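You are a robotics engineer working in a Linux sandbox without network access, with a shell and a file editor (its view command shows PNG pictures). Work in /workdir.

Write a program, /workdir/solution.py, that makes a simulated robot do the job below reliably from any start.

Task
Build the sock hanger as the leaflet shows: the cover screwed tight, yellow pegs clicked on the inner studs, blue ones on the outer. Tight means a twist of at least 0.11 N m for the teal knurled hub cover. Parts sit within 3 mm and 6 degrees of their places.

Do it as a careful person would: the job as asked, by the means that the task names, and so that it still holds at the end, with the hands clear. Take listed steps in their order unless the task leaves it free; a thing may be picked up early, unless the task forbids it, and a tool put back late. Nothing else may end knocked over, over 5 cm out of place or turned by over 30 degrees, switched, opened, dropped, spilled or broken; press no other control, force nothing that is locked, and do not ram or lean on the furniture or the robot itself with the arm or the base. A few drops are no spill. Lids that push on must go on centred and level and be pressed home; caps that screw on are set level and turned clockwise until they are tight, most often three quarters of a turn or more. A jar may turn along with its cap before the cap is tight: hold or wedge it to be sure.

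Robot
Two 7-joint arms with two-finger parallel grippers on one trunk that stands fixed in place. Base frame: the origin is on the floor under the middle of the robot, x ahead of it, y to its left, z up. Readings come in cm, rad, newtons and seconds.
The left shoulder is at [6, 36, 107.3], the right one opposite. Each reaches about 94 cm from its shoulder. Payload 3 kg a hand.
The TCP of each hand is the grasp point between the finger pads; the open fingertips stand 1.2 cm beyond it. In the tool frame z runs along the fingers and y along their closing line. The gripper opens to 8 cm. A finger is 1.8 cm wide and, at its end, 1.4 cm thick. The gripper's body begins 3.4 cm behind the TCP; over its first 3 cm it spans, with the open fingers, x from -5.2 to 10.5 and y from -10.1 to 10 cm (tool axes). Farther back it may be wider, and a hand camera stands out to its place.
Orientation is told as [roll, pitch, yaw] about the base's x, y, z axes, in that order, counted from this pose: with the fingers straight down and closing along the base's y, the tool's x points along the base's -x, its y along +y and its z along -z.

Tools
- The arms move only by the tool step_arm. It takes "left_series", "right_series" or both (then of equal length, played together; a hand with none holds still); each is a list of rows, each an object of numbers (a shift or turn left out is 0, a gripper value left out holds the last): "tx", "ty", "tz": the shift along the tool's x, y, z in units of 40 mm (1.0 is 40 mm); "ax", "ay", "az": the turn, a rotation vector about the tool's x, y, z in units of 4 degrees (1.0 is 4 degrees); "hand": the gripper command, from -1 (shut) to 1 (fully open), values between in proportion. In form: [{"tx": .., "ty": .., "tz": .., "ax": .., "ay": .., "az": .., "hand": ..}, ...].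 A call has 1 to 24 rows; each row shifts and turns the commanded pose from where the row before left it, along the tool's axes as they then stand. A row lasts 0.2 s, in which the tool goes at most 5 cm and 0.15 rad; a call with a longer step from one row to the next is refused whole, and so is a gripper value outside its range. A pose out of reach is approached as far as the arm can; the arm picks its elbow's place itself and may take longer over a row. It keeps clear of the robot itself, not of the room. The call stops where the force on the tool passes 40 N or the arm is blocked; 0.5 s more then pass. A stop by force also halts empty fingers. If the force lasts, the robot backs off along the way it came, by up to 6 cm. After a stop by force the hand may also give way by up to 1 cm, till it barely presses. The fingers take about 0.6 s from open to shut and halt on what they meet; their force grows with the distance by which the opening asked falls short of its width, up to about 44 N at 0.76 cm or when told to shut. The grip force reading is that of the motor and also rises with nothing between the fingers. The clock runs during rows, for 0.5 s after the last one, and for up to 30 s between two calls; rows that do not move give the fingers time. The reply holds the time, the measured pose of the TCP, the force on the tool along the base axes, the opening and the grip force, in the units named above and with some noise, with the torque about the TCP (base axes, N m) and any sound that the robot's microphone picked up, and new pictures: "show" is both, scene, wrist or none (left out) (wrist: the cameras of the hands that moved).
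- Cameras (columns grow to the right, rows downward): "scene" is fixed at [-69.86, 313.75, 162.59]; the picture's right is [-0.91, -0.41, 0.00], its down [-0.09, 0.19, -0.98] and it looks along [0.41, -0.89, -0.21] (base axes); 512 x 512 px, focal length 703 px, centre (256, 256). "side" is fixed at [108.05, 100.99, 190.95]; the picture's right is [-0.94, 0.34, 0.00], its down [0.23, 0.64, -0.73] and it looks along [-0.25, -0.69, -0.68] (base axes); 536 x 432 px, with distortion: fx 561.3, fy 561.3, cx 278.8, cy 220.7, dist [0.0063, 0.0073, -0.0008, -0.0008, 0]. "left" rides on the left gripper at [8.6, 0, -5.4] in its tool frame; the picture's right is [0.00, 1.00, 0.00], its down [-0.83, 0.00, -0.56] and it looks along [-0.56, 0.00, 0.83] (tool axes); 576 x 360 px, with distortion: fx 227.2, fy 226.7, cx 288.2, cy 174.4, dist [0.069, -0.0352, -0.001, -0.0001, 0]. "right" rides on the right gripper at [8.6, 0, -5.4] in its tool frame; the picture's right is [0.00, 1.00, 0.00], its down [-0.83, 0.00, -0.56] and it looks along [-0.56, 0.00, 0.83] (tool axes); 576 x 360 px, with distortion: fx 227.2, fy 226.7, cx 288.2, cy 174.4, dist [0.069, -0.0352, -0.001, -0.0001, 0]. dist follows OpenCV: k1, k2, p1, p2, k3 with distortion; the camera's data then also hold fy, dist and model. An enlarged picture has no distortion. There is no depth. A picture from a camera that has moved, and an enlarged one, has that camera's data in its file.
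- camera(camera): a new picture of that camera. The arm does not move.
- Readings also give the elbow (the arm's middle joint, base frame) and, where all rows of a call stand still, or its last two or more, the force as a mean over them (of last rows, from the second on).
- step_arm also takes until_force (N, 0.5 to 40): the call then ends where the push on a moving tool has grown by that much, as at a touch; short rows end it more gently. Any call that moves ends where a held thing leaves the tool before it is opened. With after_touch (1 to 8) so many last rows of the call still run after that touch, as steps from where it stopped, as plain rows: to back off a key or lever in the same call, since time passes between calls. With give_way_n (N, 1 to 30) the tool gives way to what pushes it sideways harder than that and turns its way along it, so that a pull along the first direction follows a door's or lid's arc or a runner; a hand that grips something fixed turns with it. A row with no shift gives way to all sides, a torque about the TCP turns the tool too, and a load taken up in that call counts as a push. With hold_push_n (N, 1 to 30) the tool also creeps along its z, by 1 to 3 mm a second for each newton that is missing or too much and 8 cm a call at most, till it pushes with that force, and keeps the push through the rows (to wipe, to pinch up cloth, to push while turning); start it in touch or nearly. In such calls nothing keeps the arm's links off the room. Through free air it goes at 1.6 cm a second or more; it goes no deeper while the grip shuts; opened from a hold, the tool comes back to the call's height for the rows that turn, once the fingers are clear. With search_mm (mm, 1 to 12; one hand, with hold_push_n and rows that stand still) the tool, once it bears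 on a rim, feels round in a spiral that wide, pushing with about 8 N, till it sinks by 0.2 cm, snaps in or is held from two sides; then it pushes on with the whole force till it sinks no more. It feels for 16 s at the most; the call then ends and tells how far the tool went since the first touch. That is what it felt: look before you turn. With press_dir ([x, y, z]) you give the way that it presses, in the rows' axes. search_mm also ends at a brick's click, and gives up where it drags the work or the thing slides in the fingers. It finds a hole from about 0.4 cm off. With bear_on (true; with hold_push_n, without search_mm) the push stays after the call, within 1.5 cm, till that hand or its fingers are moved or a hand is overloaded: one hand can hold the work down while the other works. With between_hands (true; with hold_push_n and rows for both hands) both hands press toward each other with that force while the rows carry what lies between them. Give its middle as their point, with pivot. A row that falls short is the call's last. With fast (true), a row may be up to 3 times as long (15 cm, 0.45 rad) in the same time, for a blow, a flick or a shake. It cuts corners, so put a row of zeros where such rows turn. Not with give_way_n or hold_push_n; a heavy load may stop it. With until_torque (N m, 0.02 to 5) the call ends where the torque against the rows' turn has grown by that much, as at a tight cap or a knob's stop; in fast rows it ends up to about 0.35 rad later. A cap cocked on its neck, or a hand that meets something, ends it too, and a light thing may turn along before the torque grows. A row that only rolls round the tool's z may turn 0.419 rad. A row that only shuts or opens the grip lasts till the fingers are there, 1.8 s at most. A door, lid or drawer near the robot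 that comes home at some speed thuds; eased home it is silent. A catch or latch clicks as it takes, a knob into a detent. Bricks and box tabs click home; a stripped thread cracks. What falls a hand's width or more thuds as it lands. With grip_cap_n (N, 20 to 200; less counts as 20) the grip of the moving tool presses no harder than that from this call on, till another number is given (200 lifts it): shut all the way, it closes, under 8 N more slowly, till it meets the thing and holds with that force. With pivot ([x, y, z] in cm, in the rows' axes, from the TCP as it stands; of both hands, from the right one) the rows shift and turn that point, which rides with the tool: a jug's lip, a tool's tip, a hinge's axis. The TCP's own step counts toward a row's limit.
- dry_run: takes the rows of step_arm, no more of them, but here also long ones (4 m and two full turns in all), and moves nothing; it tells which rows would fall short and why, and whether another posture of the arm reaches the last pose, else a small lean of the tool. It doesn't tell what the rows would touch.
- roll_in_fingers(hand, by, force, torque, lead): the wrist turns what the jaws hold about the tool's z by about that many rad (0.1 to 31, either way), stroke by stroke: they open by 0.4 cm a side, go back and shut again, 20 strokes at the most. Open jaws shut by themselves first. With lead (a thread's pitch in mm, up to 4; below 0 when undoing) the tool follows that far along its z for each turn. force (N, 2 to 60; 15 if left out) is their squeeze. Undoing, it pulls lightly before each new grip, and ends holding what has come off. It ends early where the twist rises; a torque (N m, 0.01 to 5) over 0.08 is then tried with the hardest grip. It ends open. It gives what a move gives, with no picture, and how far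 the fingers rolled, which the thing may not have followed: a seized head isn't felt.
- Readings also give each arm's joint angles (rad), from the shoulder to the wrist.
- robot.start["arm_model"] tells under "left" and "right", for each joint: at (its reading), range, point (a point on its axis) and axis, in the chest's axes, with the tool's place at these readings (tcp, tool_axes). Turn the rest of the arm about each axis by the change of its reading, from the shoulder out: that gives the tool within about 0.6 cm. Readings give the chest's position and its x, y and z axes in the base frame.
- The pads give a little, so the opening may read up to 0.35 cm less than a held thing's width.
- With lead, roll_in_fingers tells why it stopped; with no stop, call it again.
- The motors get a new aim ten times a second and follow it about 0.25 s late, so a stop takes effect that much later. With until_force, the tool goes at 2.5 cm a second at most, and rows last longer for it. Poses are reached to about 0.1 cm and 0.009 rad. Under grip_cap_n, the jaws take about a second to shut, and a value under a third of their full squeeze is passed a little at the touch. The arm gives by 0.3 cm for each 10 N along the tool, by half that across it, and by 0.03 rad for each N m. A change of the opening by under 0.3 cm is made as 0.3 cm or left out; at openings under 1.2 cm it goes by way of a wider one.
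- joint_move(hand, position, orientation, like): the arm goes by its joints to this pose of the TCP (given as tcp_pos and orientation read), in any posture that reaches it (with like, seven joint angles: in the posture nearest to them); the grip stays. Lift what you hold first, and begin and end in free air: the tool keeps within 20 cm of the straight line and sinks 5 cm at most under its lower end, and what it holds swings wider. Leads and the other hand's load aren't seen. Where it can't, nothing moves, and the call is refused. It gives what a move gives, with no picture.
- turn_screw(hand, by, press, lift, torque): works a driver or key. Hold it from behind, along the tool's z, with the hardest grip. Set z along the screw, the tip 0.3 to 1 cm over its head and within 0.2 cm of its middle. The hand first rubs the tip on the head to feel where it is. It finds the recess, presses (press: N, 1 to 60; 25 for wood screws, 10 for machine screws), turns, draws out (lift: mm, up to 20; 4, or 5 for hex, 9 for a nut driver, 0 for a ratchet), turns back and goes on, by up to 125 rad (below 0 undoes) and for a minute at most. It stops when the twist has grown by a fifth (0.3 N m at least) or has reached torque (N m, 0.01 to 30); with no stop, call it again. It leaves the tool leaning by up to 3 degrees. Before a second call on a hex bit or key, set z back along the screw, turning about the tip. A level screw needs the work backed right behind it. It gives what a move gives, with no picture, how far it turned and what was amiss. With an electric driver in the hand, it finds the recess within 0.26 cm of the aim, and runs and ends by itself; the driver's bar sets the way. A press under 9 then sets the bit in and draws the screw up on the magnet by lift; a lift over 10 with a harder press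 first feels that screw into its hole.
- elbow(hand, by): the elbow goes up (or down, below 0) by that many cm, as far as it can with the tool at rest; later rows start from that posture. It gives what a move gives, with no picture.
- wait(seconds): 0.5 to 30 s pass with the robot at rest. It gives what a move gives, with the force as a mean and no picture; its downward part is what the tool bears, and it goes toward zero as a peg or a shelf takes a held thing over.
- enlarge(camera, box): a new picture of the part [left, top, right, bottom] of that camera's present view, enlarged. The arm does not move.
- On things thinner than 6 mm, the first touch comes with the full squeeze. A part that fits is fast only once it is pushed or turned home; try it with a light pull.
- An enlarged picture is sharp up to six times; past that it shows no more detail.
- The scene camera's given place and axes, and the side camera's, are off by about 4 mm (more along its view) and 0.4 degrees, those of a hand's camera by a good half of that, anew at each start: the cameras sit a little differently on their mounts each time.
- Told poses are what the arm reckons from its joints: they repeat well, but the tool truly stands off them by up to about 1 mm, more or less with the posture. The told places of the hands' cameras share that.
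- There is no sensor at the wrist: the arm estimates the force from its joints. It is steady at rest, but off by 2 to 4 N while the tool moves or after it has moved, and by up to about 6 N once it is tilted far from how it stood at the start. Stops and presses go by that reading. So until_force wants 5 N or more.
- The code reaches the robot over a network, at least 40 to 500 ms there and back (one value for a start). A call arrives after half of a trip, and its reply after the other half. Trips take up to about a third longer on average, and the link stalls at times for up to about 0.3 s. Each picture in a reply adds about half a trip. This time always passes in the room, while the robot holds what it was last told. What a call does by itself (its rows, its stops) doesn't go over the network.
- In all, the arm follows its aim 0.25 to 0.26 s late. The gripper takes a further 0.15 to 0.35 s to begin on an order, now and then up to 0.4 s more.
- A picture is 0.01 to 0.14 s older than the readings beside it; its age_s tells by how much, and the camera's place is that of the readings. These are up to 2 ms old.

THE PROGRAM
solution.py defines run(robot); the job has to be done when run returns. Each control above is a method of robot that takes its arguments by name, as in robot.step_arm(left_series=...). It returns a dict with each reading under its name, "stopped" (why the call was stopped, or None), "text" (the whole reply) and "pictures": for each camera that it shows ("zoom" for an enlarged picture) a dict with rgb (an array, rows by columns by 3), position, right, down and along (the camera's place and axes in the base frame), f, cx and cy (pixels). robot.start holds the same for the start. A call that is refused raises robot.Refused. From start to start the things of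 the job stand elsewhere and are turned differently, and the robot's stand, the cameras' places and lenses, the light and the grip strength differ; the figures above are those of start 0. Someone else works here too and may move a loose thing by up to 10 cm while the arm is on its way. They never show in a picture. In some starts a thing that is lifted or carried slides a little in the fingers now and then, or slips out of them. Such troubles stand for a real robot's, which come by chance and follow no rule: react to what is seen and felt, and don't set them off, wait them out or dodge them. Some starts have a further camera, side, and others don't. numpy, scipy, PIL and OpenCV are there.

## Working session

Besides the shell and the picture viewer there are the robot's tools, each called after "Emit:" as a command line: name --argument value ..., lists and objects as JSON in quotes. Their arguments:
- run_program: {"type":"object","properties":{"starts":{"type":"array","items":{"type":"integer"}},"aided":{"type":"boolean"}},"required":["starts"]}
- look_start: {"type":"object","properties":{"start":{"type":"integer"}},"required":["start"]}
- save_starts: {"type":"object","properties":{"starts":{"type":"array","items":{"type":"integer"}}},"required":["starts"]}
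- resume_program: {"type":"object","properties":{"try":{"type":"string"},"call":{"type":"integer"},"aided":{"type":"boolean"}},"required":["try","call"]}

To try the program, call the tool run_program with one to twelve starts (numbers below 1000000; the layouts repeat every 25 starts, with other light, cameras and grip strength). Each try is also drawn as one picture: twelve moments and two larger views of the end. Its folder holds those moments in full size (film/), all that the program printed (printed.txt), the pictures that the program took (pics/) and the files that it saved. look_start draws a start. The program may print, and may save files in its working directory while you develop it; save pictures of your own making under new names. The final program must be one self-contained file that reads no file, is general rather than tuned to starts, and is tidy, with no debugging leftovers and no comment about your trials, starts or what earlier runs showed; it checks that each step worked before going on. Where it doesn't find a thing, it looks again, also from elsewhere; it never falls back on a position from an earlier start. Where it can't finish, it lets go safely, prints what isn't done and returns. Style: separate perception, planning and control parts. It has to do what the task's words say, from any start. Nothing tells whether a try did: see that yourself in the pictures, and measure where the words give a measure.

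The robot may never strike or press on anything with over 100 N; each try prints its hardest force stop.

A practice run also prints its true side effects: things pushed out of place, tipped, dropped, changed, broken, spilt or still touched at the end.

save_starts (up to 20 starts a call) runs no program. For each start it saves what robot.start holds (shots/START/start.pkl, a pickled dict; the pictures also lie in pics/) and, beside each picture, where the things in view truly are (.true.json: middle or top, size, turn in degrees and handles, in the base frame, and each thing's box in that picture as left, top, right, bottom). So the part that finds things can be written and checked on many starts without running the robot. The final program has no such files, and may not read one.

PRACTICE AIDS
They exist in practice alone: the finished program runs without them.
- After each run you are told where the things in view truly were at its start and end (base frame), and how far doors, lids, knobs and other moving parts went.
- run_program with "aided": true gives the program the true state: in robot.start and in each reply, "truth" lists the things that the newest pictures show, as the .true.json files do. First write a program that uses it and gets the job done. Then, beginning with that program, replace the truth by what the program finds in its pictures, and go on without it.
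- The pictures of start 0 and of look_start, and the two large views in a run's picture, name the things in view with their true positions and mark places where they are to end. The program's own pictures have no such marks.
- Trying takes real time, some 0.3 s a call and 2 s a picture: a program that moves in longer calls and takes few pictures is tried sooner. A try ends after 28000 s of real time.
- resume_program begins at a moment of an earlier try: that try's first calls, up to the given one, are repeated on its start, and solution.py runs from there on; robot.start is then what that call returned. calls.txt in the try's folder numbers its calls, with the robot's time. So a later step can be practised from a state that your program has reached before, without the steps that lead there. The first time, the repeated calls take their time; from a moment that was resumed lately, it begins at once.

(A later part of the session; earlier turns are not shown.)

```bash
cd /workdir; cat src/60_job.py
```

```text
# ============================================================================
# The job
# ============================================================================


class Assembly(Handler):
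    """The steps of the leaflet, each checked before the next one begins."""

    # So many steps may pass without a further part being fitted.
    PATIENCE = 45
    # Where to aim beside the seen place of a pin or stud, one try after the other.
    MISSES = ((0, 0, 0), (0, 0, 0), (0.15, 0, 0), (-0.15, 0, 0), (0, 0.15, 0), (0, -0.15, 0))
    # Strokes on the cover, as (angle, press, twist at which to stop). Long ones run it down till it is just short of
    # its seat and the firm one tightens it. The proving one must then drag the hub round on the table, which under
    # that press takes about twice the twist that is asked for.
    LONG, FIRM, PROVING, EASING = (5.1, 12.0, 0.7), (1.2, 24.0, 0.24), (0.3, 18.0, 0.7), (-0.6, 24.0, 0.7)
    RUN_DOWN = 2 * math.pi * THREAD_TURNS - 0.5
    SKEW_LIMIT = math.radians(1.3)

    def __init__(self, robot):
        super().__init__(robot)
        self.informed = self.sited = self.tight = self.inspected = False
        self.turned = 0.0

    def advance(self):
        """Does the next thing that is to be done."""
        bench = self.bench
        uncalibrated = [hand for hand in self.rig.hands if not hand.calibrated]
        colours = list(filter(bench.vacant, STUDS))
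        if not self.informed:
            return self.recover()
        if uncalibrated:
            self.informed = len(uncalibrated) > 1
            return self.calibrate(uncalibrated[-1])
        if bench.hunches:
            return self.examine(bench.hunches[0])
        if any(map(self.set_aside, bench.strays())):
            return None
        if not self.sited:
            return self.site_hub()
        if bench.vacant("arm"):
            return self.fit_arm()
        if bench.vacant("cover"):
            return self.fit_cover()
        if not self.tight:
            return self.run_down() if self.turned < self.RUN_DOWN else self.tighten()
        return self.fit_peg(colours[0]) if colours else self.inspect()

    def work(self):
        """Goes on till the hanger is built or nothing helps any more."""
        most, idle = 0, 0
        while self.undone() and idle < self.PATIENCE:
            try:
                self.advance()
            except Mishap as mishap:
                print(f"Looking the table over again: {mishap}.")
                self.informed, self.setbacks = False, self.setbacks + 1
                for hand in self.rig.hands:
                    hand.misgivings[hand.last_grip] += 1.5
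            done, idle = len(self.bench.filled) + self.tight, idle + 1
            if done > most:
                most, idle, self.setbacks = done, 0, 0
                for hand in self.rig.hands:
                    hand.misgivings.clear()

    def recover(self):
        """Frees the hands and finds out how everything lies."""
        for hand in self.rig.hands:
            if hand.load:
                self.unload(hand)
        self.take_stock()
        self.informed = True
        if site_cost(self.bench, self.rig.left.reach, self.rig.right.reach, self.bench.hub.pose, standing_room(self.bench)) == math.inf:
            self.sited = False

    def finish(self):
        """Lets go of anything that is still held and takes the hands away."""
        for hand in self.rig.hands:
            if hand.load:
                self.set_down(hand)
        for hand in sorted(self.rig.hands, key=lambda hand: abs(hand.position[1]), reverse=True):
            self.park(hand)

    def undone(self):
        names = {"arm": "arms", "cover": "cover", "yellow": "yellow pegs", "blue": "blue pegs"}
        items = [f"{name} ({len(self.bench.vacant(kind))} missing)" for kind, name in names.items() if self.bench.vacant(kind)]
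        return items + ["tightening the cover"] * (not self.tight) + ["the last check"] * (not self.inspected)

    # Getting at parts

    def take_part(self, kind):
        """Takes the loose part that is easiest to fit; returns the plan, or None if none can go straight to its place."""
        bench = self.bench
        if not bench.supply(kind):
            raise Mishap(f"no {kind} part is to be seen")
        return self.take(lambda: cheapest(plan_fitting(bench, self.fitter(kind), thing) for thing in bench.supply(kind)))

    def fetch(self, things):
        """Lays one of these things at a better place, or else moves what keeps the hands from it."""
        if not any(map(self.set_aside, things)) and not any(map(self.make_room, things)):
            raise Mishap("a part cannot be taken where it lies")

    def make_room(self, thing):
        bench = self.bench
        others = hindrances(bench, self.rig.hands, thing)
        if any(self.set_aside(other) for other in others if other is not bench.hub):
            return True
        if bench.hub not in others or not self.carry_hanger(plan_shelters(bench, thing)):
            return False
        self.sited = False
        if thing in bench.loose:
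            self.set_aside(thing)
        return True

    def check_seat(self, thing, spoke, view, sigma):
        """Marks a place as filled if the picture shows the part sitting in it."""
        fit = fit_pose(thing.shape, thing.pose, [view], sigma, blockers=self.bench.blockers(thing))
        distance, angle = gap(thing.pose, fit.pose)
        if fit.support < 0.45 or distance > (0.6 if thing.kind in STUDS else 0.3) or angle > 0.1:
            raise Mishap(f"the {thing.kind} part does not sit in its place")
        self.bench.filled.add((thing.kind, spoke))

    # Step 1: the hub

    def site_hub(self):
        """Puts the hub where both hands can work on it."""
        bench = self.bench
        site = plan_site(bench, self.rig.left.reach, self.rig.right.reach)
        if site is None:
            raise Mishap("there is no room for the hanger")
        bench.site, things = site, obstacles(bench, site)
        self.sited = not things and self.carry_hanger([(site, 0.0, None)])
        if not self.sited:
            self.fetch(things or bench.crowd())

    # Step 2: the arms

    def fit_arm(self):
        bench, hub = self.bench, self.bench.hub
        plan = self.take_part("arm")
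        if plan is None:
            return self.fetch(bench.crowd() or sorted(bench.supply("arm"), key=lambda arm: arm.middle[0]))
        hand, spoke = plan.hand, plan.spoke
        self.travel(hand, hand.tool_for(shifted(bench.seat("arm", spoke), z=1.35)))
        for miss in self.MISSES:
            self.locate(hub, hand.close_up(hub.corners, 0), self.locate_load(hand))
            if inverse(hand.load.held)[0, 3] < HUB_RADIUS - PIN_CIRCLE + FINGER_HALF + 0.05:
                raise Mishap("the arm is held too near its hole")
            if self.drop_on_pin(hand, bench.seat("arm", spoke) @ frame(miss)):
                break
        else:
            raise Mishap("the arm does not go onto its pin")
        self.let_go(hand, 4)
        arm = Thing("arm", bench.seat("arm", spoke))
        view = hand.close_up(np.vstack([hub.corners, arm.corners]), 0)
        self.locate(hub, view, placed([arm]))
        return self.check_seat(Thing("arm", bench.seat("arm", spoke)), spoke, view, (0.3, 0.3, 0.3, 0.02, 0.05, 0.05))

    def drop_on_pin(self, hand, seat):
        """Lowers the held arm onto its pin; if it stays on top, lifts it again and says so."""
        hand.settle(shifted(seat, z=1.1))
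        start = hand.load_pose[2, 3] - seat[2, 3]
        hand.nudge(z=0.55 - start, step=1)
        self.check_grip(hand)
        if hand.load_pose[2, 3] - seat[2, 3] > 0.76:
            hand.nudge(z=0.8, step=1)
            return False
        hand.nudge(z=-0.52, step=0.3)
        return True

    # Step 3: the cover

    def wound_back(self, hand, height, angle):
        """The tool's pose over the hub, with the wrist wound back for a clockwise turn by that angle."""
        point = self.bench.hub.pose[:3, 3] + (height + KNOB_HOLD) * UP
        return tool_pose(point, hand.reach.middle_yaw(point) + max(angle / 2, 1.5))

    def fit_cover(self):
        bench, hub = self.bench, self.bench.hub
        plan = self.take_part("cover")
        if plan is None:
            return self.fetch(bench.supply("cover"))
        hand = plan.hand
        tool = self.wound_back(hand, 5.3, self.LONG[0])
        self.travel(hand, shifted(tool, *(5 * heading(tool_angles(tool)[0]))))
        self.locate(hub, hand.close_up(hub.corners, 0), self.locate_load(hand))
        top = flat_frame(*hub.pose[:3, 3] + (POST_TOP + 0.3) * UP, yaw_of(hand.load_pose))
        hand.move(hand.tool_for(shifted(top, z=1)))
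        hand.settle(top)
        hand.nudge(z=THREAD_START - 0.15 - (hand.load_pose[2, 3] - hub.pose[2, 3]), step=0.4)
        self.check_grip(hand)
        if hand.load_pose[2, 3] - hub.pose[2, 3] > THREAD_START + 0.35:
            hand.nudge(z=2)
            raise Mishap("the cover does not go onto the post")
        bench.filled.add(("cover", 0))
        self.turned, self.tight = 0.0, False
        return self.run_down()

    def turn_cover(self, *strokes):
        """Turns the cover in one grip while pressing down, which holds the hub fast on the table."""
        hand = self.fitter("cover")
        if not hand.load:
            self.travel(hand, self.wound_back(hand, THREAD_START + 2.2, strokes[0][0]), knob_grip(0).opening)
            cover = self.locate_cover(hand.close_up(self.bench.hub.corners, 0.5))
            self.close_on(hand, cover, knob_grip(tool_angles(hand.pose)[0]))
        for stroke in strokes:
            hand.screw(*stroke)
        self.check_grip(hand)
        self.let_go(hand, 1.2)

    def run_down(self):
        angle = min(self.LONG[0], self.RUN_DOWN + 0.01 - self.turned)
        self.turn_cover((angle, *self.LONG[1:]))
        self.turned += angle

    def straighten(self, spoke):
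        """Pinches an arm that lies askew in its channel, which turns it straight."""
        plan = plan_straightening(self.bench, self.rig.hands, spoke)
        if plan and self.approach(plan):
            plan.thing.pose = plan.thing.pose @ flat_frame(0, 0, 0, -self.bench.skews[spoke])
            self.close_on(plan.hand, plan.thing, plan.grip)
            self.let_go(plan.hand)
            self.bench.skews[spoke] = 0.0

    def drive_home(self):
        """Turns the cover till the hub is seen to have turned along."""
        for _ in range(16):
            before = yaw_of(self.bench.hub.pose)
            self.turn_cover(self.FIRM, self.PROVING)
            self.overview()
            if wrap(before - yaw_of(self.bench.hub.pose)) > self.PROVING[0] / 2:
                return
        raise Mishap("the cover does not get tight")

    def tighten(self):
        """Straightens the arms and clamps them with the cover; eases it and begins again while they lie askew."""
        bench = self.bench
        if bench.crowd():
            return self.fetch(bench.crowd())
        self.overview()
        for attempt in range(3):
            if attempt:
                self.turn_cover(self.EASING)
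                self.overview()
            for spoke in bench.askew(0.7 * self.SKEW_LIMIT):
                self.straighten(spoke)
            self.drive_home()
            if not bench.askew(self.SKEW_LIMIT):
                break
        self.tight = True
        return None

    # Steps 4 and 5: the pegs

    def fit_peg(self, colour):
        bench, hand = self.bench, self.fitter(colour)
        plan = self.take_part(colour)
        if plan is None:
            pose = plan_turn(bench, hand, colour)
            if pose is None or not self.carry_hanger([(pose, 0.0, None)]):
                self.fetch(bench.crowd() or bench.supply(colour))
            return
        arm = Thing("arm", bench.seat("arm", plan.spoke))
        on_arm, under_arm = inverse(arm.pose) @ plan.goal, inverse(arm.pose) @ bench.hub.pose
        self.travel(hand, hand.tool_for(shifted(plan.goal, z=2.2)))
        for miss in self.MISSES:
            around = apply(arm.pose @ on_arm, box(-3.5, 3.5, -1, 1, -ARM_SIDE, 0))
            self.locate(arm, hand.close_up(around), self.locate_load(hand))
            bench.hub.pose = arm.pose @ under_arm
            if self.snap_on(hand, arm.pose @ on_arm @ frame(miss)):
                break
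        else:
            raise Mishap("the peg does not click onto its stud")
        self.let_go(hand)
        peg = Thing(colour, arm.pose @ on_arm)
        self.check_seat(peg, plan.spoke, hand.close_up(peg.corners, 1.0), (0.3, 0.3, 0.3, 0.05, 0.05, 0.1))

    def snap_on(self, hand, seat):
        """Presses the held peg onto its stud till it clicks; if it does not, lifts it again and says so."""
        hand.settle(shifted(seat, z=1.2))
        aim = hand.load_pose[2, 3] - seat[2, 3]
        for depth in np.arange(-0.35, -1.4, -0.15):
            hand.nudge(z=depth - aim, step=0.25)
            aim, clicked = depth, self.rig.heard("snap")
            if clicked or hand.push > 26:
                break
        hand.nudge(z=hand.load_pose[2, 3] - seat[2, 3] - aim)
        self.check_grip(hand)
        if not clicked:
            hand.move(hand.tool_for(shifted(seat, z=2.2)), step=1)
        return clicked

    # The last check

    def inspect(self):
        """Looks the whole hanger over; what does not show in its place counts as not fitted."""
        self.take_stock()
        self.inspected = not any(map(self.bench.vacant, FIT_GRIPS))


def run(robot):
    job = Assembly(robot)
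    try:
        job.work()
    finally:
        job.finish()
        print(f"Not done: {', '.join(job.undone())}." if job.undone() else "The sock hanger is built.")
```

```bash
cd /workdir; cat dev/dbg.py; cat dev/slip.py dev/e12.py; ls runs | tail -20
```

```text
# ---- dev logging ----
import time as _time, traceback as _tb
np.set_printoptions(precision=2,suppress=True,linewidth=200)
def xyyaw(p): return np.array([*p[:3,3],np.degrees(yaw_of(p))])
def tw(p): return np.concatenate([p[:3,3],np.degrees(rotvec(p[:3,:3]))])
_KNOWN=('t:','left_','right_','chest','left joints','right joints')
def extra(r): return ' | '.join(l for l in r['text'].split('\n') if not l.startswith(_KNOWN+('stops so far',)))
_log=open('log.txt','w'); _print=print; _S={'n':0,'t':0,'rig':None}
def log(*a): _print(*a,file=_log,flush=True)
def print(*a): log('!!',_S['n'],_S['t'],*a)
_names={id(HUB):'hub',id(ARM):'arm',id(COVER):'cover',id(PEG):'peg',id(HUB_OUTLINE):'outline',id(BOARD):'board'}
def dump(view,items,tag='',blockers=()):
    sc=1.5
    im=cv2.resize(view.rgb[...,::-1],None,fx=sc,fy=sc,interpolation=cv2.INTER_CUBIC)
    for sh,pose in items:
        p=sh.trace(view,pose,blockers,spacing=5)[2]
        for u in view.project(apply(pose,p)):
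            cv2.circle(im,tuple(((u+0.5)*sc*8-4).round().astype(int)),7,(0,0,255),-1,cv2.LINE_AA,3)
    cv2.imwrite('ov%04d_%s.jpg'%(_S['n'],tag),im)
_call=Rig.call
def _logged_call(self,name,**a):
    r=_call(self,name,**a); _S['n']+=1; _S['t']=r.get('t'); _S['rig']=self
    if name not in ('camera','enlarge'):
        for h in self.hands:
            if f'{h.side}_series' in a or a.get('hand')==h.side:
                log(f"    {_S['n']} t={r['t']} {h.side[0]}{len(a.get(h.side+'_series',[]))} p={h.position} a={np.array(tool_angles(h.pose))} F={np.array(h.read('force'))} Mz={h.read('moment')[2]} w={h.width} j={np.array(h.read('joint angles')).round(1)}",extra(r))
    return r
Rig.call=_logged_call
_sfit=Sighting.fit
def _logged_fit(self,shape,pose,view,basis,blockers=()):
    f=_sfit(self,shape,pose,view,basis,blockers); held=self is HELD
    log(f"  FIT {_S['n']} {'held' if held else 'rest'} {_names[id(shape)]} s={f.support:.2f} n={f.count} at={xyyaw(f.pose)} d={tw(inverse(pose@basis)@f.pose@basis)}")
    if f.support<0.72 or (held and (shape is not PEG or gap(pose,f.pose)[0]>0.2)): dump(view,[(shape,f.pose)],_names[id(shape)],blockers)
    return f
Sighting.fit=_logged_fit
def _wrap(cls,name,after=None):
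    f=getattr(cls,name)
    def g(self,*a,**k):
        log(f"> {name} {_S['n']} t={_S['t']}",*[x if isinstance(x,(str,int,float,tuple)) else getattr(x,'side',getattr(x,'kind','')) for x in a])
        r=f(self,*a,**k)
        if after: after(self,r,*a)
        return r
    setattr(cls,name,g)
def desc(t):
    return f"{t.kind[0]}{np.array([*t.middle[:2],math.degrees(yaw_of(t.pose))]).round(1)}"+('' if t.upright else f"(z{t.middle[2]:.1f} up{t.pose[2,:3].round(2)})")
def _stock(self,r,*a):
    b=self.bench; log('  STOCK table',round(b.table,2),'hub',xyyaw(b.hub.pose),'board',b.board and xyyaw(b.board.pose),'edge',b.top[:,0].min().round(1),'backdrop',MAP_POINTS[b.backdrop>0][:,0].min() if b.backdrop.any() else None,'filled',len(b.filled))
    log('    loose',' '.join(map(desc,b.loose))); log('    hunches',' '.join(map(desc,b.hunches)))
_wrap(Handler,'take_stock',_stock)
_wrap(Handler,'calibrate',lambda s,r,h:log('  MOUNT',h.side,(h.mount*[1,1,1,100,100,100]).round(3).tolist(),'bias',h.bias,'hub',xyyaw(s.bench.hub.pose)))
_wrap(Handler,'take',lambda s,r,*a:log('  TOOK',r.thing.kind,r.hand.side,'spoke',r.spoke,'grip',np.array([*r.grip.pose[:3,3],*tool_angles(r.grip.pose),r.grip.width]),'tool',np.array(tool_angles(r.hand.pose)),'goal',xyyaw(r.goal),'up',r.goal[2,2].round(2),'cost',round(r.cost,2)) if r else log('  NOPLAN'))
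for _n in ('set_aside','put_down','examine','unload','set_down','carry_hanger'): _wrap(Handler,_n)
for _n in ('site_hub','fit_arm','fit_cover','tighten','straighten','fit_peg','inspect','recover','finish','fetch','make_room'): _wrap(Assembly,_n)
_wrap(Assembly,'turn_cover')
_cs=Assembly.check_seat
def _logged_seat(self,thing,spoke,view,sigma):
    f=fit_pose(thing.shape,thing.pose,[view],sigma,blockers=self.bench.blockers(thing))
    log(f"  SEAT {_S['n']} {thing.kind} {spoke} s={f.support:.2f}",tw(inverse(thing.pose)@f.pose))
    try: return _cs(self,thing,spoke,view,sigma)
    except Mishap: dump(view,[(thing.shape,f.pose)],'seat'); raise
Assembly.check_seat=_logged_seat
_fp=fit_pose; _last=[]
def fit_pose(*a,**k):
    f=_fp(*a,**k); _last.append(f); del _last[:-8]; return f
_rc=Bench.read_cover
def _logged_cover(self,view):
    c=_rc(self,view); f=_last[-1]; log(f"  COVER {_S['n']} s={f.support:.2f}",f.pose[:3,3],'h',round(f.pose[2,3]-self.hub.pose[2,3],3))
    if f.support<0.65: dump(view,[(COVER,f.pose)],'cover')
    return c
Bench.read_cover=_logged_cover
_rh=Bench.read_hanger
def _logged_hanger(self,view):
    r=_rh(self,view); log(f"  HANGER {_S['n']} hub",xyyaw(self.hub.pose),'skews',np.degrees(self.skews).round(1),'s',np.array([f.support for f in _last[-7:]]))
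    if not r or not _S.get('hanger'): _S['hanger']=1; dump(view,[(HUB_OUTLINE,self.hub.pose)]+placed(self.fitted()),'hanger')
    return r
Bench.read_hanger=_logged_hanger
_sf=Scan.fit
def _logged_scan(self):
    f=_sf(self); t=Thing(self.hunch.kind,f.pose); log(f"  SCAN {_S['n']} s={f.support:.2f} n={f.count}",desc(self.hunch),'->',desc(t),'low',round(t.corners[:,2].min()-self.table,2))
    for k,v in enumerate(self.views): dump(v,[(t.shape,t.pose)],f'scan{k}',self.blockers)
    import pickle
    with open(f"scan{_S['n']:04d}.pkl",'wb') as o:
        pickle.dump(dict(hunch=(self.hunch.kind,self.hunch.pose),known=[(k.kind,k.pose) for k in self.known],table=self.table,n=_S['n'],
                         views=[dict(rgb=cv2.imencode('.png',v.rgb)[1].tobytes(),pose=v.pose.tolist(),f=float(v.focal[0]),c=(v.centre+0.5).tolist(),tool=v.tool.tolist()) for v in self.views]),o)
    return f
Scan.fit=_logged_scan
def _pack(v):
    return dict(rgb=cv2.imencode('.png',v.rgb)[1].tobytes(),pose=v.pose.tolist(),f=v.focal.tolist(),c=(v.centre+0.5).tolist(),dist=None if v.dist is None else v.dist.tolist(),tool=v.tool.tolist())
def _state(b):
    L=lambda ts:[(t.kind,t.pose.tolist()) for t in ts]
    return dict(table=b.table,hub=b.hub and b.hub.pose.tolist(),board=b.board and b.board.pose.tolist(),site=None if b.site is None else b.site.tolist(),loose=L(b.loose),hunches=L(b.hunches),filled=sorted(b.filled),skews=list(b.skews),doubts=[list(d) for d in b.doubts],
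                top=None if b.top is None else b.top.tolist(),backdrop=None if b.backdrop is None else cv2.imencode('.png',np.uint8(b.backdrop*8))[1].tobytes())
def _save(name,d):
    import pickle
    with open(f"{name}{_S['n']:04d}.pkl",'wb') as o: pickle.dump(d,o)
_read=Bench.read
def _logged_read(self,survey,untouched):
    _save('survey',dict(views=[_pack(v) for v in survey.views],bench=_state(self),untouched=untouched))
    r=_read(self,survey,untouched); log('  READ',len(survey.views),r); return r
Bench.read=_logged_read
_fetch=Assembly.fetch
def _logged_fetch(self,things):
    _save('bench',_state(self.bench)); return _fetch(self,things)
Assembly.fetch=_logged_fetch
_run=run
def run(robot):
    try: _run(robot)
    except Exception: log(_tb.format_exc()); raise
def truth_line(tr):
    hub=[t for t in tr if 'hanger hub' in t['name']]
    if not hub: return ''
    h=hub[0]; out=[]
    for t in tr:
        if 'arm' in t['name'] and 'hanger' in t['name'] and math.dist(t['centre'][:2],h['centre'][:2])<15:
            out.append((round((t['yaw']-h['yaw']-60)%360),(t['yaw']-h['yaw']+30)%60-30))
    return f"hub {h['centre']} {h['yaw']} arms "+' '.join(f'{a}:{b:+.1f}' for a,b in sorted(out))
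_call2=Rig.call
def _truth_call(self,name,**a):
    r=_call2(self,name,**a)
    if name in ('camera','enlarge') and r.get('truth'):
        import json
        with open('truth.jsonl','a') as f: f.write(json.dumps({'n':_S['n'],'truth':r['truth']})+'\n')
        s=truth_line(r['truth'])
        if s: log('  TRUTH',_S['n'],s)
    return r
Rig.call=_truth_call

# ---- practice-only drop injector ----
import random as _random
_rng=_random.Random()
DROP={'arm':0.0,'cover':0.0,'yellow':0.0,'blue':0.0}; _D={'armed':False,'left':99,'seeded':False}
_travel=Handler.travel
def _drop_travel(self,hand,goal,opening=None):
    if not _D['seeded']:
        _D['seeded']=True; _rng.seed(int(hand.lens['rgb'].sum()))
    _D['armed']=bool(hand.load) and _D['left']>0 and _rng.random()<DROP.get(hand.load.thing.kind,0) and hand
    try: return _travel(self,hand,goal,opening)
    finally: _D['armed']=False
Handler.travel=_drop_travel
_step=Hand.step
def _drop_step(self,rows,**o):
    if _D['armed'] is self and len(rows)>4:
        _D['armed']=False; _D['left']-=1
        k=_rng.randrange(1,len(rows)-2); rows=[dict(r) for r in rows[:k+3]]
        rows[k]['hand']=2*(self.width+1.2)/8-1
        _step(self,rows,**o); log('  DROP',_S['n'],self.load.thing.kind,'row',k,self.position)
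        _step(self,[{'hand':-1}]); self.rig.reading['stopped']='dropped'
        return False
    return _step(self,rows,**o)
Hand.step=_drop_step
DROP.update(arm=0.12,cover=0.3,yellow=0.3,blue=0.3); _D['left']=5
022_start305
022_start306
022_start308
022_start311
023_start400
023_start401
023_start402
023_start403
023_start404
023_start405
024_start406
024_start407
024_start408
024_start409
024_start410
024_start411
024_start412
024_start413
024_start414
024_start415
```

```bash
cd /workdir; for s in 406 407 408 409 410 411 412 413 414 415; do echo == $s; grep -E "HANGER|turn_cover|straighten" runs/024_start$s/log.txt | cut -c1-170 | tail -n +4; done
```

```text
== 406
> turn_cover 181 t=309.0 (3.0595559215387613, 12.0, 0.7)
  HANGER 194 hub [ 67.43   1.92  74.12 -34.95] skews [-0.5  1.5  3.   1.9  0.7 -0.7] s [0.67 0.83 0.8  0.76 0.83 0.81 0.93]
> straighten 194 t=None 1
> straighten 202 t=355.4 2
> straighten 208 t=364.5 3
> turn_cover 216 t=380.1 (1.2, 24.0, 0.24) (0.3, 18.0, 0.7)
  HANGER 229 hub [ 67.69   1.93  74.12 -64.69] skews [0.3 0.6 0.4 4.2 2.  0.2] s [0.63 0.83 0.84 0.84 0.89 0.84 0.86]
> turn_cover 229 t=None (-0.6, 24.0, 0.7)
  HANGER 240 hub [ 67.77   2.    74.12 -64.69] skews [1.7 0.7 0.6 4.5 2.8 0.4] s [0.61 0.85 0.86 0.83 0.83 0.81 0.92]
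> straighten 240 t=None 0
> straighten 246 t=429.2 3
> straighten 252 t=438.1 4
> turn_cover 258 t=447.2 (1.2, 24.0, 0.24) (0.3, 18.0, 0.7)
  HANGER 271 hub [ 68.03   2.06  74.12 -83.  ] skews [4.1 4.  2.8 3.5 3.6 3. ] s [0.65 0.86 0.83 0.84 0.83 0.81 0.85]
> turn_cover 271 t=None (-0.6, 24.0, 0.7)
  HANGER 282 hub [ 68.16   2.19  74.12 -83.13] skews [0.8 3.6 3.  3.2 2.1 1.5] s [0.61 0.87 0.85 0.79 0.79 0.81 0.79]
> straighten 282 t=None 1
> straighten 289 t=498.0 2
> straighten 297 t=513.8 3
> straighten 303 t=523.0 4
> straighten 312 t=541.4 5
> turn_cover 320 t=558.0 (1.2, 24.0, 0.24) (0.3, 18.0, 0.7)
  HANGER 335 hub [ 68.34   2.22  74.12 -97.36] skews [ 0.9 -0.6 -0.3  4.6  1.4 -0.7] s [0.54 0.87 0.86 0.82 0.85 0.8  0.79]
== 407
> turn_cover 347 t=663.9 (3.0595559215387613, 12.0, 0.7)
  HANGER 360 hub [ 67.36   3.09  74.09 -37.19] skews [0.7 2.1 3.7 4.1 2.7 1.3] s [0.64 0.9  0.81 0.87 0.85 0.82 0.89]
> straighten 360 t=None 1
> straighten 368 t=710.8 2
> straighten 374 t=720.9 3
> straighten 382 t=738.3 4
> straighten 390 t=758.0 5
> turn_cover 399 t=776.0 (1.2, 24.0, 0.24) (0.3, 18.0, 0.7)
  HANGER 412 hub [ 67.55   3.18  74.09 -51.72] skews [1.1 0.4 1.  1.  1.2 0.1] s [0.74 0.82 0.83 0.79 0.86 0.89 0.92]
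== 408
> turn_cover 252 t=463.1 (3.0595559215387613, 12.0, 0.7)
  HANGER 265 hub [ 70.41   6.03  74.06 -33.28] skews [ 0.8  2.8  4.2  4.1  2.8 -0.9] s [0.55 0.83 0.79 0.83 0.86 0.83 0.87]
> straighten 265 t=None 1
> straighten 274 t=511.1 2
> straighten 280 t=520.7 3
> straighten 288 t=536.7 4
> turn_cover 296 t=554.3 (1.2, 24.0, 0.24) (0.3, 18.0, 0.7)
  HANGER 312 hub [ 70.59   6.29  74.06 -45.71] skews [ 0.4 -0.4  0.6  0.5  0.5 -1. ] s [0.59 0.79 0.81 0.86 0.82 0.8  0.93]
== 409
> turn_cover 182 t=300.2 (3.0595559215387613, 12.0, 0.7)
  HANGER 195 hub [ 68.27   3.23  74.22 -45.44] skews [-2.   0.1  2.6  3.2  1.3 -0.1] s [0.64 0.77 0.73 0.79 0.84 0.84 0.85]
> straighten 195 t=None 0
> straighten 201 t=337.4 2
> straighten 209 t=352.8 3
> straighten 217 t=369.6 4
> turn_cover 225 t=386.2 (1.2, 24.0, 0.24) (0.3, 18.0, 0.7)
  HANGER 240 hub [ 68.49   3.33  74.22 -60.42] skews [0.  0.3 0.9 1.5 0.5 0.5] s [0.62 0.73 0.79 0.77 0.84 0.77 0.85]
> turn_cover 240 t=None (-0.6, 24.0, 0.7)
  HANGER 251 hub [ 68.51   3.31  74.22 -60.17] skews [-0.   0.2  0.8  1.5  0.7  0.5] s [0.59 0.73 0.78 0.76 0.82 0.8  0.87]
> straighten 251 t=None 3
> turn_cover 259 t=444.5 (1.2, 24.0, 0.24) (0.3, 18.0, 0.7)
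  HANGER 274 hub [ 68.69   3.43  74.22 -72.22] skews [0.1 0.5 1.5 0.6 1.4 0.8] s [0.62 0.78 0.76 0.72 0.81 0.81 0.84]
> turn_cover 274 t=None (-0.6, 24.0, 0.7)
  HANGER 285 hub [ 68.75   3.43  74.22 -71.77] skews [0.1 0.4 1.5 0.7 1.4 0.6] s [0.51 0.76 0.75 0.76 0.74 0.79 0.87]
> straighten 285 t=None 2
> straighten 294 t=506.2 4
> turn_cover 300 t=514.9 (1.2, 24.0, 0.24) (0.3, 18.0, 0.7)
  HANGER 316 hub [ 68.9    3.52  74.22 -87.03] skews [0.3 0.7 0.1 0.8 0.7 0.7] s [0.58 0.82 0.76 0.73 0.76 0.8  0.81]
== 410
> turn_cover 224 t=382.8 (3.0595559215387613, 12.0, 0.7)
  HANGER 237 hub [  69.4     5.58   73.97 -151.06] skews [ 0.6 -0.7  1.9  3.4  5.1  4.3] s [0.59 0.82 0.91 0.76 0.76 0.73 0.8 ]
> straighten 237 t=None 2
> straighten 245 t=426.2 3
> straighten 251 t=435.5 4
  HANGER 266 hub [  69.41    5.59   73.93 -150.97] skews [ 0.5 -0.7 -0.3 -0.2  4.9  4.2] s [0.55 0.8  0.9  0.76 0.73 0.76 0.83]
> straighten 266 t=None 4
> straighten 274 t=477.2 5
> turn_cover 282 t=493.7 (1.2, 24.0, 0.24) (0.3, 18.0, 0.7)
  HANGER 295 hub [  69.64    5.61   73.93 -169.45] skews [-0.9 -1.3 -0.7  4.5  4.5  0.6] s [0.58 0.86 0.85 0.77 0.72 0.77 0.86]
> turn_cover 295 t=None (-0.6, 24.0, 0.7)
  HANGER 306 hub [  69.74    5.6    73.93 -169.42] skews [-0.8 -0.4 -1.   4.3  4.4  0.8] s [0.56 0.77 0.86 0.77 0.77 0.74 0.85]
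> straighten 306 t=None 2
> straighten 312 t=537.9 3
> straighten 320 t=555.0 4
> turn_cover 326 t=563.8 (1.2, 24.0, 0.24) (0.3, 18.0, 0.7)
  HANGER 341 hub [ 69.86   5.71  73.93 176.85] skews [-2.3 -1.3  0.   3.9  3.9  0.3] s [0.72 0.86 0.87 0.8  0.74 0.74 0.84]
> turn_cover 341 t=None (-0.6, 24.0, 0.7)
  HANGER 352 hub [ 69.91   5.68  73.93 177.38] skews [-2.6 -1.4 -0.2  3.4  3.4 -0.1] s [0.71 0.81 0.89 0.85 0.8  0.72 0.85]
> straighten 352 t=None 0
> straighten 358 t=618.3 1
> straighten 366 t=636.3 3
> straighten 373 t=646.2 4
> turn_cover 379 t=655.2 (1.2, 24.0, 0.24) (0.3, 18.0, 0.7)
  HANGER 395 hub [ 70.08   5.72  73.93 161.31] skews [ 0.1 -0.2  0.3  3.8  3.9 -1.4] s [0.75 0.79 0.85 0.84 0.73 0.72 0.78]
== 411
> turn_cover 179 t=286.0 (3.0595559215387613, 12.0, 0.7)
  HANGER 192 hub [ 67.16   2.39  74.21 -37.15] skews [-0.   2.2  3.7  3.1  1.9  0.6] s [0.57 0.83 0.77 0.79 0.81 0.8  0.83]
> straighten 192 t=None 1
> straighten 200 t=329.1 2
> straighten 206 t=337.8 3
> straighten 214 t=354.5 4
> turn_cover 222 t=371.8 (1.2, 24.0, 0.24) (0.3, 18.0, 0.7)
  HANGER 237 hub [ 67.46   2.54  74.21 -45.95] skews [-0.3 -0.3  0.8  0.9  0.9  0.5] s [0.6  0.77 0.77 0.81 0.86 0.8  0.85]
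== 412
> turn_cover 266 t=438.9 (3.0595559215387613, 12.0, 0.7)
  HANGER 279 hub [ 67.22  10.07  74.02 -32.17] skews [1.7 2.  2.8 2.2 1.9 1.2] s [0.61 0.88 0.85 0.83 0.79 0.84 0.85]
> straighten 279 t=None 0
> straighten 287 t=483.1 1
> straighten 293 t=491.8 2
> straighten 299 t=500.3 3
> straighten 307 t=517.0 4
> straighten 315 t=533.1 5
> turn_cover 323 t=549.3 (1.2, 24.0, 0.24) (0.3, 18.0, 0.7)
  HANGER 336 hub [ 67.37  10.26  74.02 -30.81] skews [-1.7 -1.8 -1.5 -1.  -0.9 -2.2] s [0.55 0.9  0.84 0.75 0.76 0.81 0.87]
> turn_cover 336 t=None (1.2, 24.0, 0.24) (0.3, 18.0, 0.7)
  HANGER 349 hub [ 67.51  10.28  74.02 -45.99] skews [-1.8 -1.8 -1.4 -0.7 -0.9 -2.3] s [0.56 0.85 0.89 0.77 0.87 0.78 0.86]
> turn_cover 349 t=None (-0.6, 24.0, 0.7)
  HANGER 360 hub [ 67.84   9.76  74.02 -44.63] skews [-1.   0.4 -0.3 -1.9 -2.6 -2.8] s [0.57 0.91 0.9  0.91 0.82 0.84 0.9 ]
> straighten 360 t=None 0
> straighten 368 t=619.7 3
> straighten 376 t=635.9 4
> straighten 384 t=653.0 5
> turn_cover 392 t=669.7 (1.2, 24.0, 0.24) (0.3, 18.0, 0.7)
  HANGER 405 hub [ 68.17   9.94  74.02 -66.22] skews [-0.5 -0.2 -0.2 -0.2  0.2 -0.4] s [0.64 0.88 0.85 0.84 0.84 0.83 0.94]
== 413
> turn_cover 319 t=631.8 (3.0595559215387613, 12.0, 0.7)
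  HANGER 332 hub [ 67.55   2.26  74.06 -36.3 ] skews [0.3 1.6 3.7 3.  2.3 1. ] s [0.65 0.84 0.81 0.82 0.81 0.84 0.86]
> straighten 332 t=None 1
> straighten 340 t=681.5 2
> straighten 346 t=692.2 3
> straighten 354 t=711.1 4
> straighten 362 t=730.1 5
> turn_cover 370 t=748.3 (1.2, 24.0, 0.24) (0.3, 18.0, 0.7)
  HANGER 383 hub [ 67.81   2.28  74.06 -58.03] skews [2.6 3.9 3.8 3.2 1.8 3.9] s [0.69 0.85 0.81 0.79 0.91 0.84 0.88]
> turn_cover 383 t=None (-0.6, 24.0, 0.7)
  HANGER 394 hub [ 67.89   2.28  74.06 -58.35] skews [1.8 0.7 4.2 3.9 0.9 1.5] s [0.75 0.85 0.77 0.83 0.82 0.84 0.88]
> straighten 394 t=None 0
> straighten 400 t=806.1 2
> straighten 408 t=822.9 3
> straighten 416 t=841.3 4
> straighten 424 t=862.1 5
> turn_cover 432 t=881.2 (1.2, 24.0, 0.24) (0.3, 18.0, 0.7)
  HANGER 445 hub [ 68.02   2.46  74.06 -73.38] skews [ 0.2  0.2  0.5  4.4 -0.   0.5] s [0.69 0.88 0.78 0.79 0.85 0.8  0.89]
> turn_cover 445 t=None (-0.6, 24.0, 0.7)
  HANGER 456 hub [ 68.11   2.56  74.06 -73.35] skews [ 1.4 -0.   0.4  4.3  1.7  0.8] s [0.75 0.83 0.82 0.77 0.84 0.85 0.87]
> straighten 456 t=None 0
> straighten 462 t=936.8 3
> straighten 470 t=953.5 4
> turn_cover 478 t=971.3 (1.2, 24.0, 0.24) (0.3, 18.0, 0.7)
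  HANGER 491 hub [ 67.9    2.43  74.06 -87.46] skews [3.9 4.2 3.1 1.4 1.9 3.6] s [0.63 0.86 0.85 0.84 0.83 0.8  0.84]
== 414
> turn_cover 214 t=450.7 (3.0595559215387613, 12.0, 0.7)
  HANGER 227 hub [ 67.35   2.23  73.99 -36.72] skews [0.2 1.6 4.  3.3 1.3 0.5] s [0.64 0.81 0.78 0.75 0.81 0.79 0.88]
> straighten 227 t=None 1
> straighten 235 t=502.2 2
> straighten 241 t=513.6 3
> straighten 249 t=532.4 4
> turn_cover 257 t=553.5 (1.2, 24.0, 0.24) (0.3, 18.0, 0.7)
  HANGER 272 hub [ 67.69   2.39  73.99 -69.59] skews [ 0.3 -0.3  0.8  4.2  0.8  1.5] s [0.61 0.83 0.78 0.76 0.89 0.81 0.84]
> turn_cover 272 t=None (-0.6, 24.0, 0.7)
  HANGER 283 hub [ 67.77   2.34  73.99 -69.35] skews [0.4 0.1 1.2 4.1 1.3 1.3] s [0.59 0.85 0.77 0.77 0.81 0.81 0.86]
> straighten 283 t=None 2
> straighten 292 t=629.7 3
> straighten 300 t=648.8 4
> straighten 306 t=660.2 5
> turn_cover 315 t=683.8 (1.2, 24.0, 0.24) (0.3, 18.0, 0.7)
  HANGER 330 hub [ 67.93   2.47  73.99 -86.85] skews [ 0.8 -0.2  0.3  4.7  1.8  1.5] s [0.63 0.88 0.76 0.75 0.74 0.81 0.81]
> turn_cover 330 t=None (-0.6, 24.0, 0.7)
  HANGER 341 hub [ 67.98   2.54  73.99 -86.42] skews [ 0.8 -0.3  0.2  4.6  2.2  1.4] s [0.61 0.88 0.75 0.73 0.77 0.83 0.81]
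> straighten 341 t=None 3
> straighten 349 t=757.8 4
> straighten 357 t=776.1 5
> turn_cover 365 t=795.9 (1.2, 24.0, 0.24) (0.3, 18.0, 0.7)
  HANGER 380 hub [  68.18    2.78   73.99 -101.52] skews [ 0.8 -0.4 -0.3  4.5  3.   1.2] s [0.54 0.84 0.81 0.81 0.73 0.82 0.74]
== 415
> turn_cover 364 t=643.3 (3.0595559215387613, 12.0, 0.7)
  HANGER 377 hub [ 69.42   7.34  74.07 -93.33] skews [0.7 1.7 3.3 4.6 4.5 2.8] s [0.49 0.91 0.87 0.74 0.81 0.79 0.81]
> straighten 377 t=None 1
> straighten 385 t=689.9 2
> straighten 391 t=700.4 3
> straighten 397 t=709.8 4
> straighten 405 t=726.1 5
> turn_cover 414 t=745.2 (1.2, 24.0, 0.24) (0.3, 18.0, 0.7)
  HANGER 429 hub [  69.61    7.41   74.07 -108.56] skews [1.2 0.9 0.7 1.4 1.2 0.5] s [0.48 0.87 0.82 0.76 0.82 0.79 0.79]
> turn_cover 429 t=None (-0.6, 24.0, 0.7)
  HANGER 440 hub [  69.64    7.42   74.07 -107.36] skews [1.3 0.9 0.8 1.5 1.3 0.6] s [0.49 0.82 0.79 0.7  0.77 0.82 0.81]
> straighten 440 t=None 0
> straighten 449 t=812.3 3
> straighten 455 t=821.2 4
> turn_cover 463 t=837.3 (1.2, 24.0, 0.24) (0.3, 18.0, 0.7)
  HANGER 476 hub [  69.74    7.53   74.07 -107.19] skews [-0.8 -0.  -0.1 -0.6 -0.2  0.5] s [0.49 0.82 0.8  0.77 0.77 0.83 0.8 ]
> turn_cover 476 t=None (1.2, 24.0, 0.24) (0.3, 18.0, 0.7)
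  HANGER 489 hub [  69.88    7.59   74.07 -122.46] skews [-3.1 -2.  -2.2 -2.5 -2.2 -1.7] s [0.53 0.81 0.82 0.77 0.8  0.81 0.83]
> turn_cover 489 t=None (-0.6, 24.0, 0.7)
  HANGER 500 hub [  69.93    7.77   74.07 -122.67] skews [-0.9 -0.4 -0.5 -0.6  0.   0.6] s [0.45 0.86 0.88 0.82 0.78 0.83 0.75]
> straighten 500 t=None 0
> turn_cover 508 t=906.6 (1.2, 24.0, 0.24) (0.3, 18.0, 0.7)
  HANGER 524 hub [  70.14    7.8    74.07 -121.78] skews [-0.8 -1.5 -1.9 -1.6 -0.8 -0.1] s [0.55 0.84 0.82 0.79 0.78 0.74 0.76]
> turn_cover 524 t=None (1.2, 24.0, 0.24) (0.3, 18.0, 0.7)
  HANGER 537 hub [  70.32    7.87   74.07 -134.95] skews [-3.4 -4.  -4.3 -4.  -3.2 -2.7] s [0.57 0.88 0.83 0.77 0.78 0.82 0.83]
```

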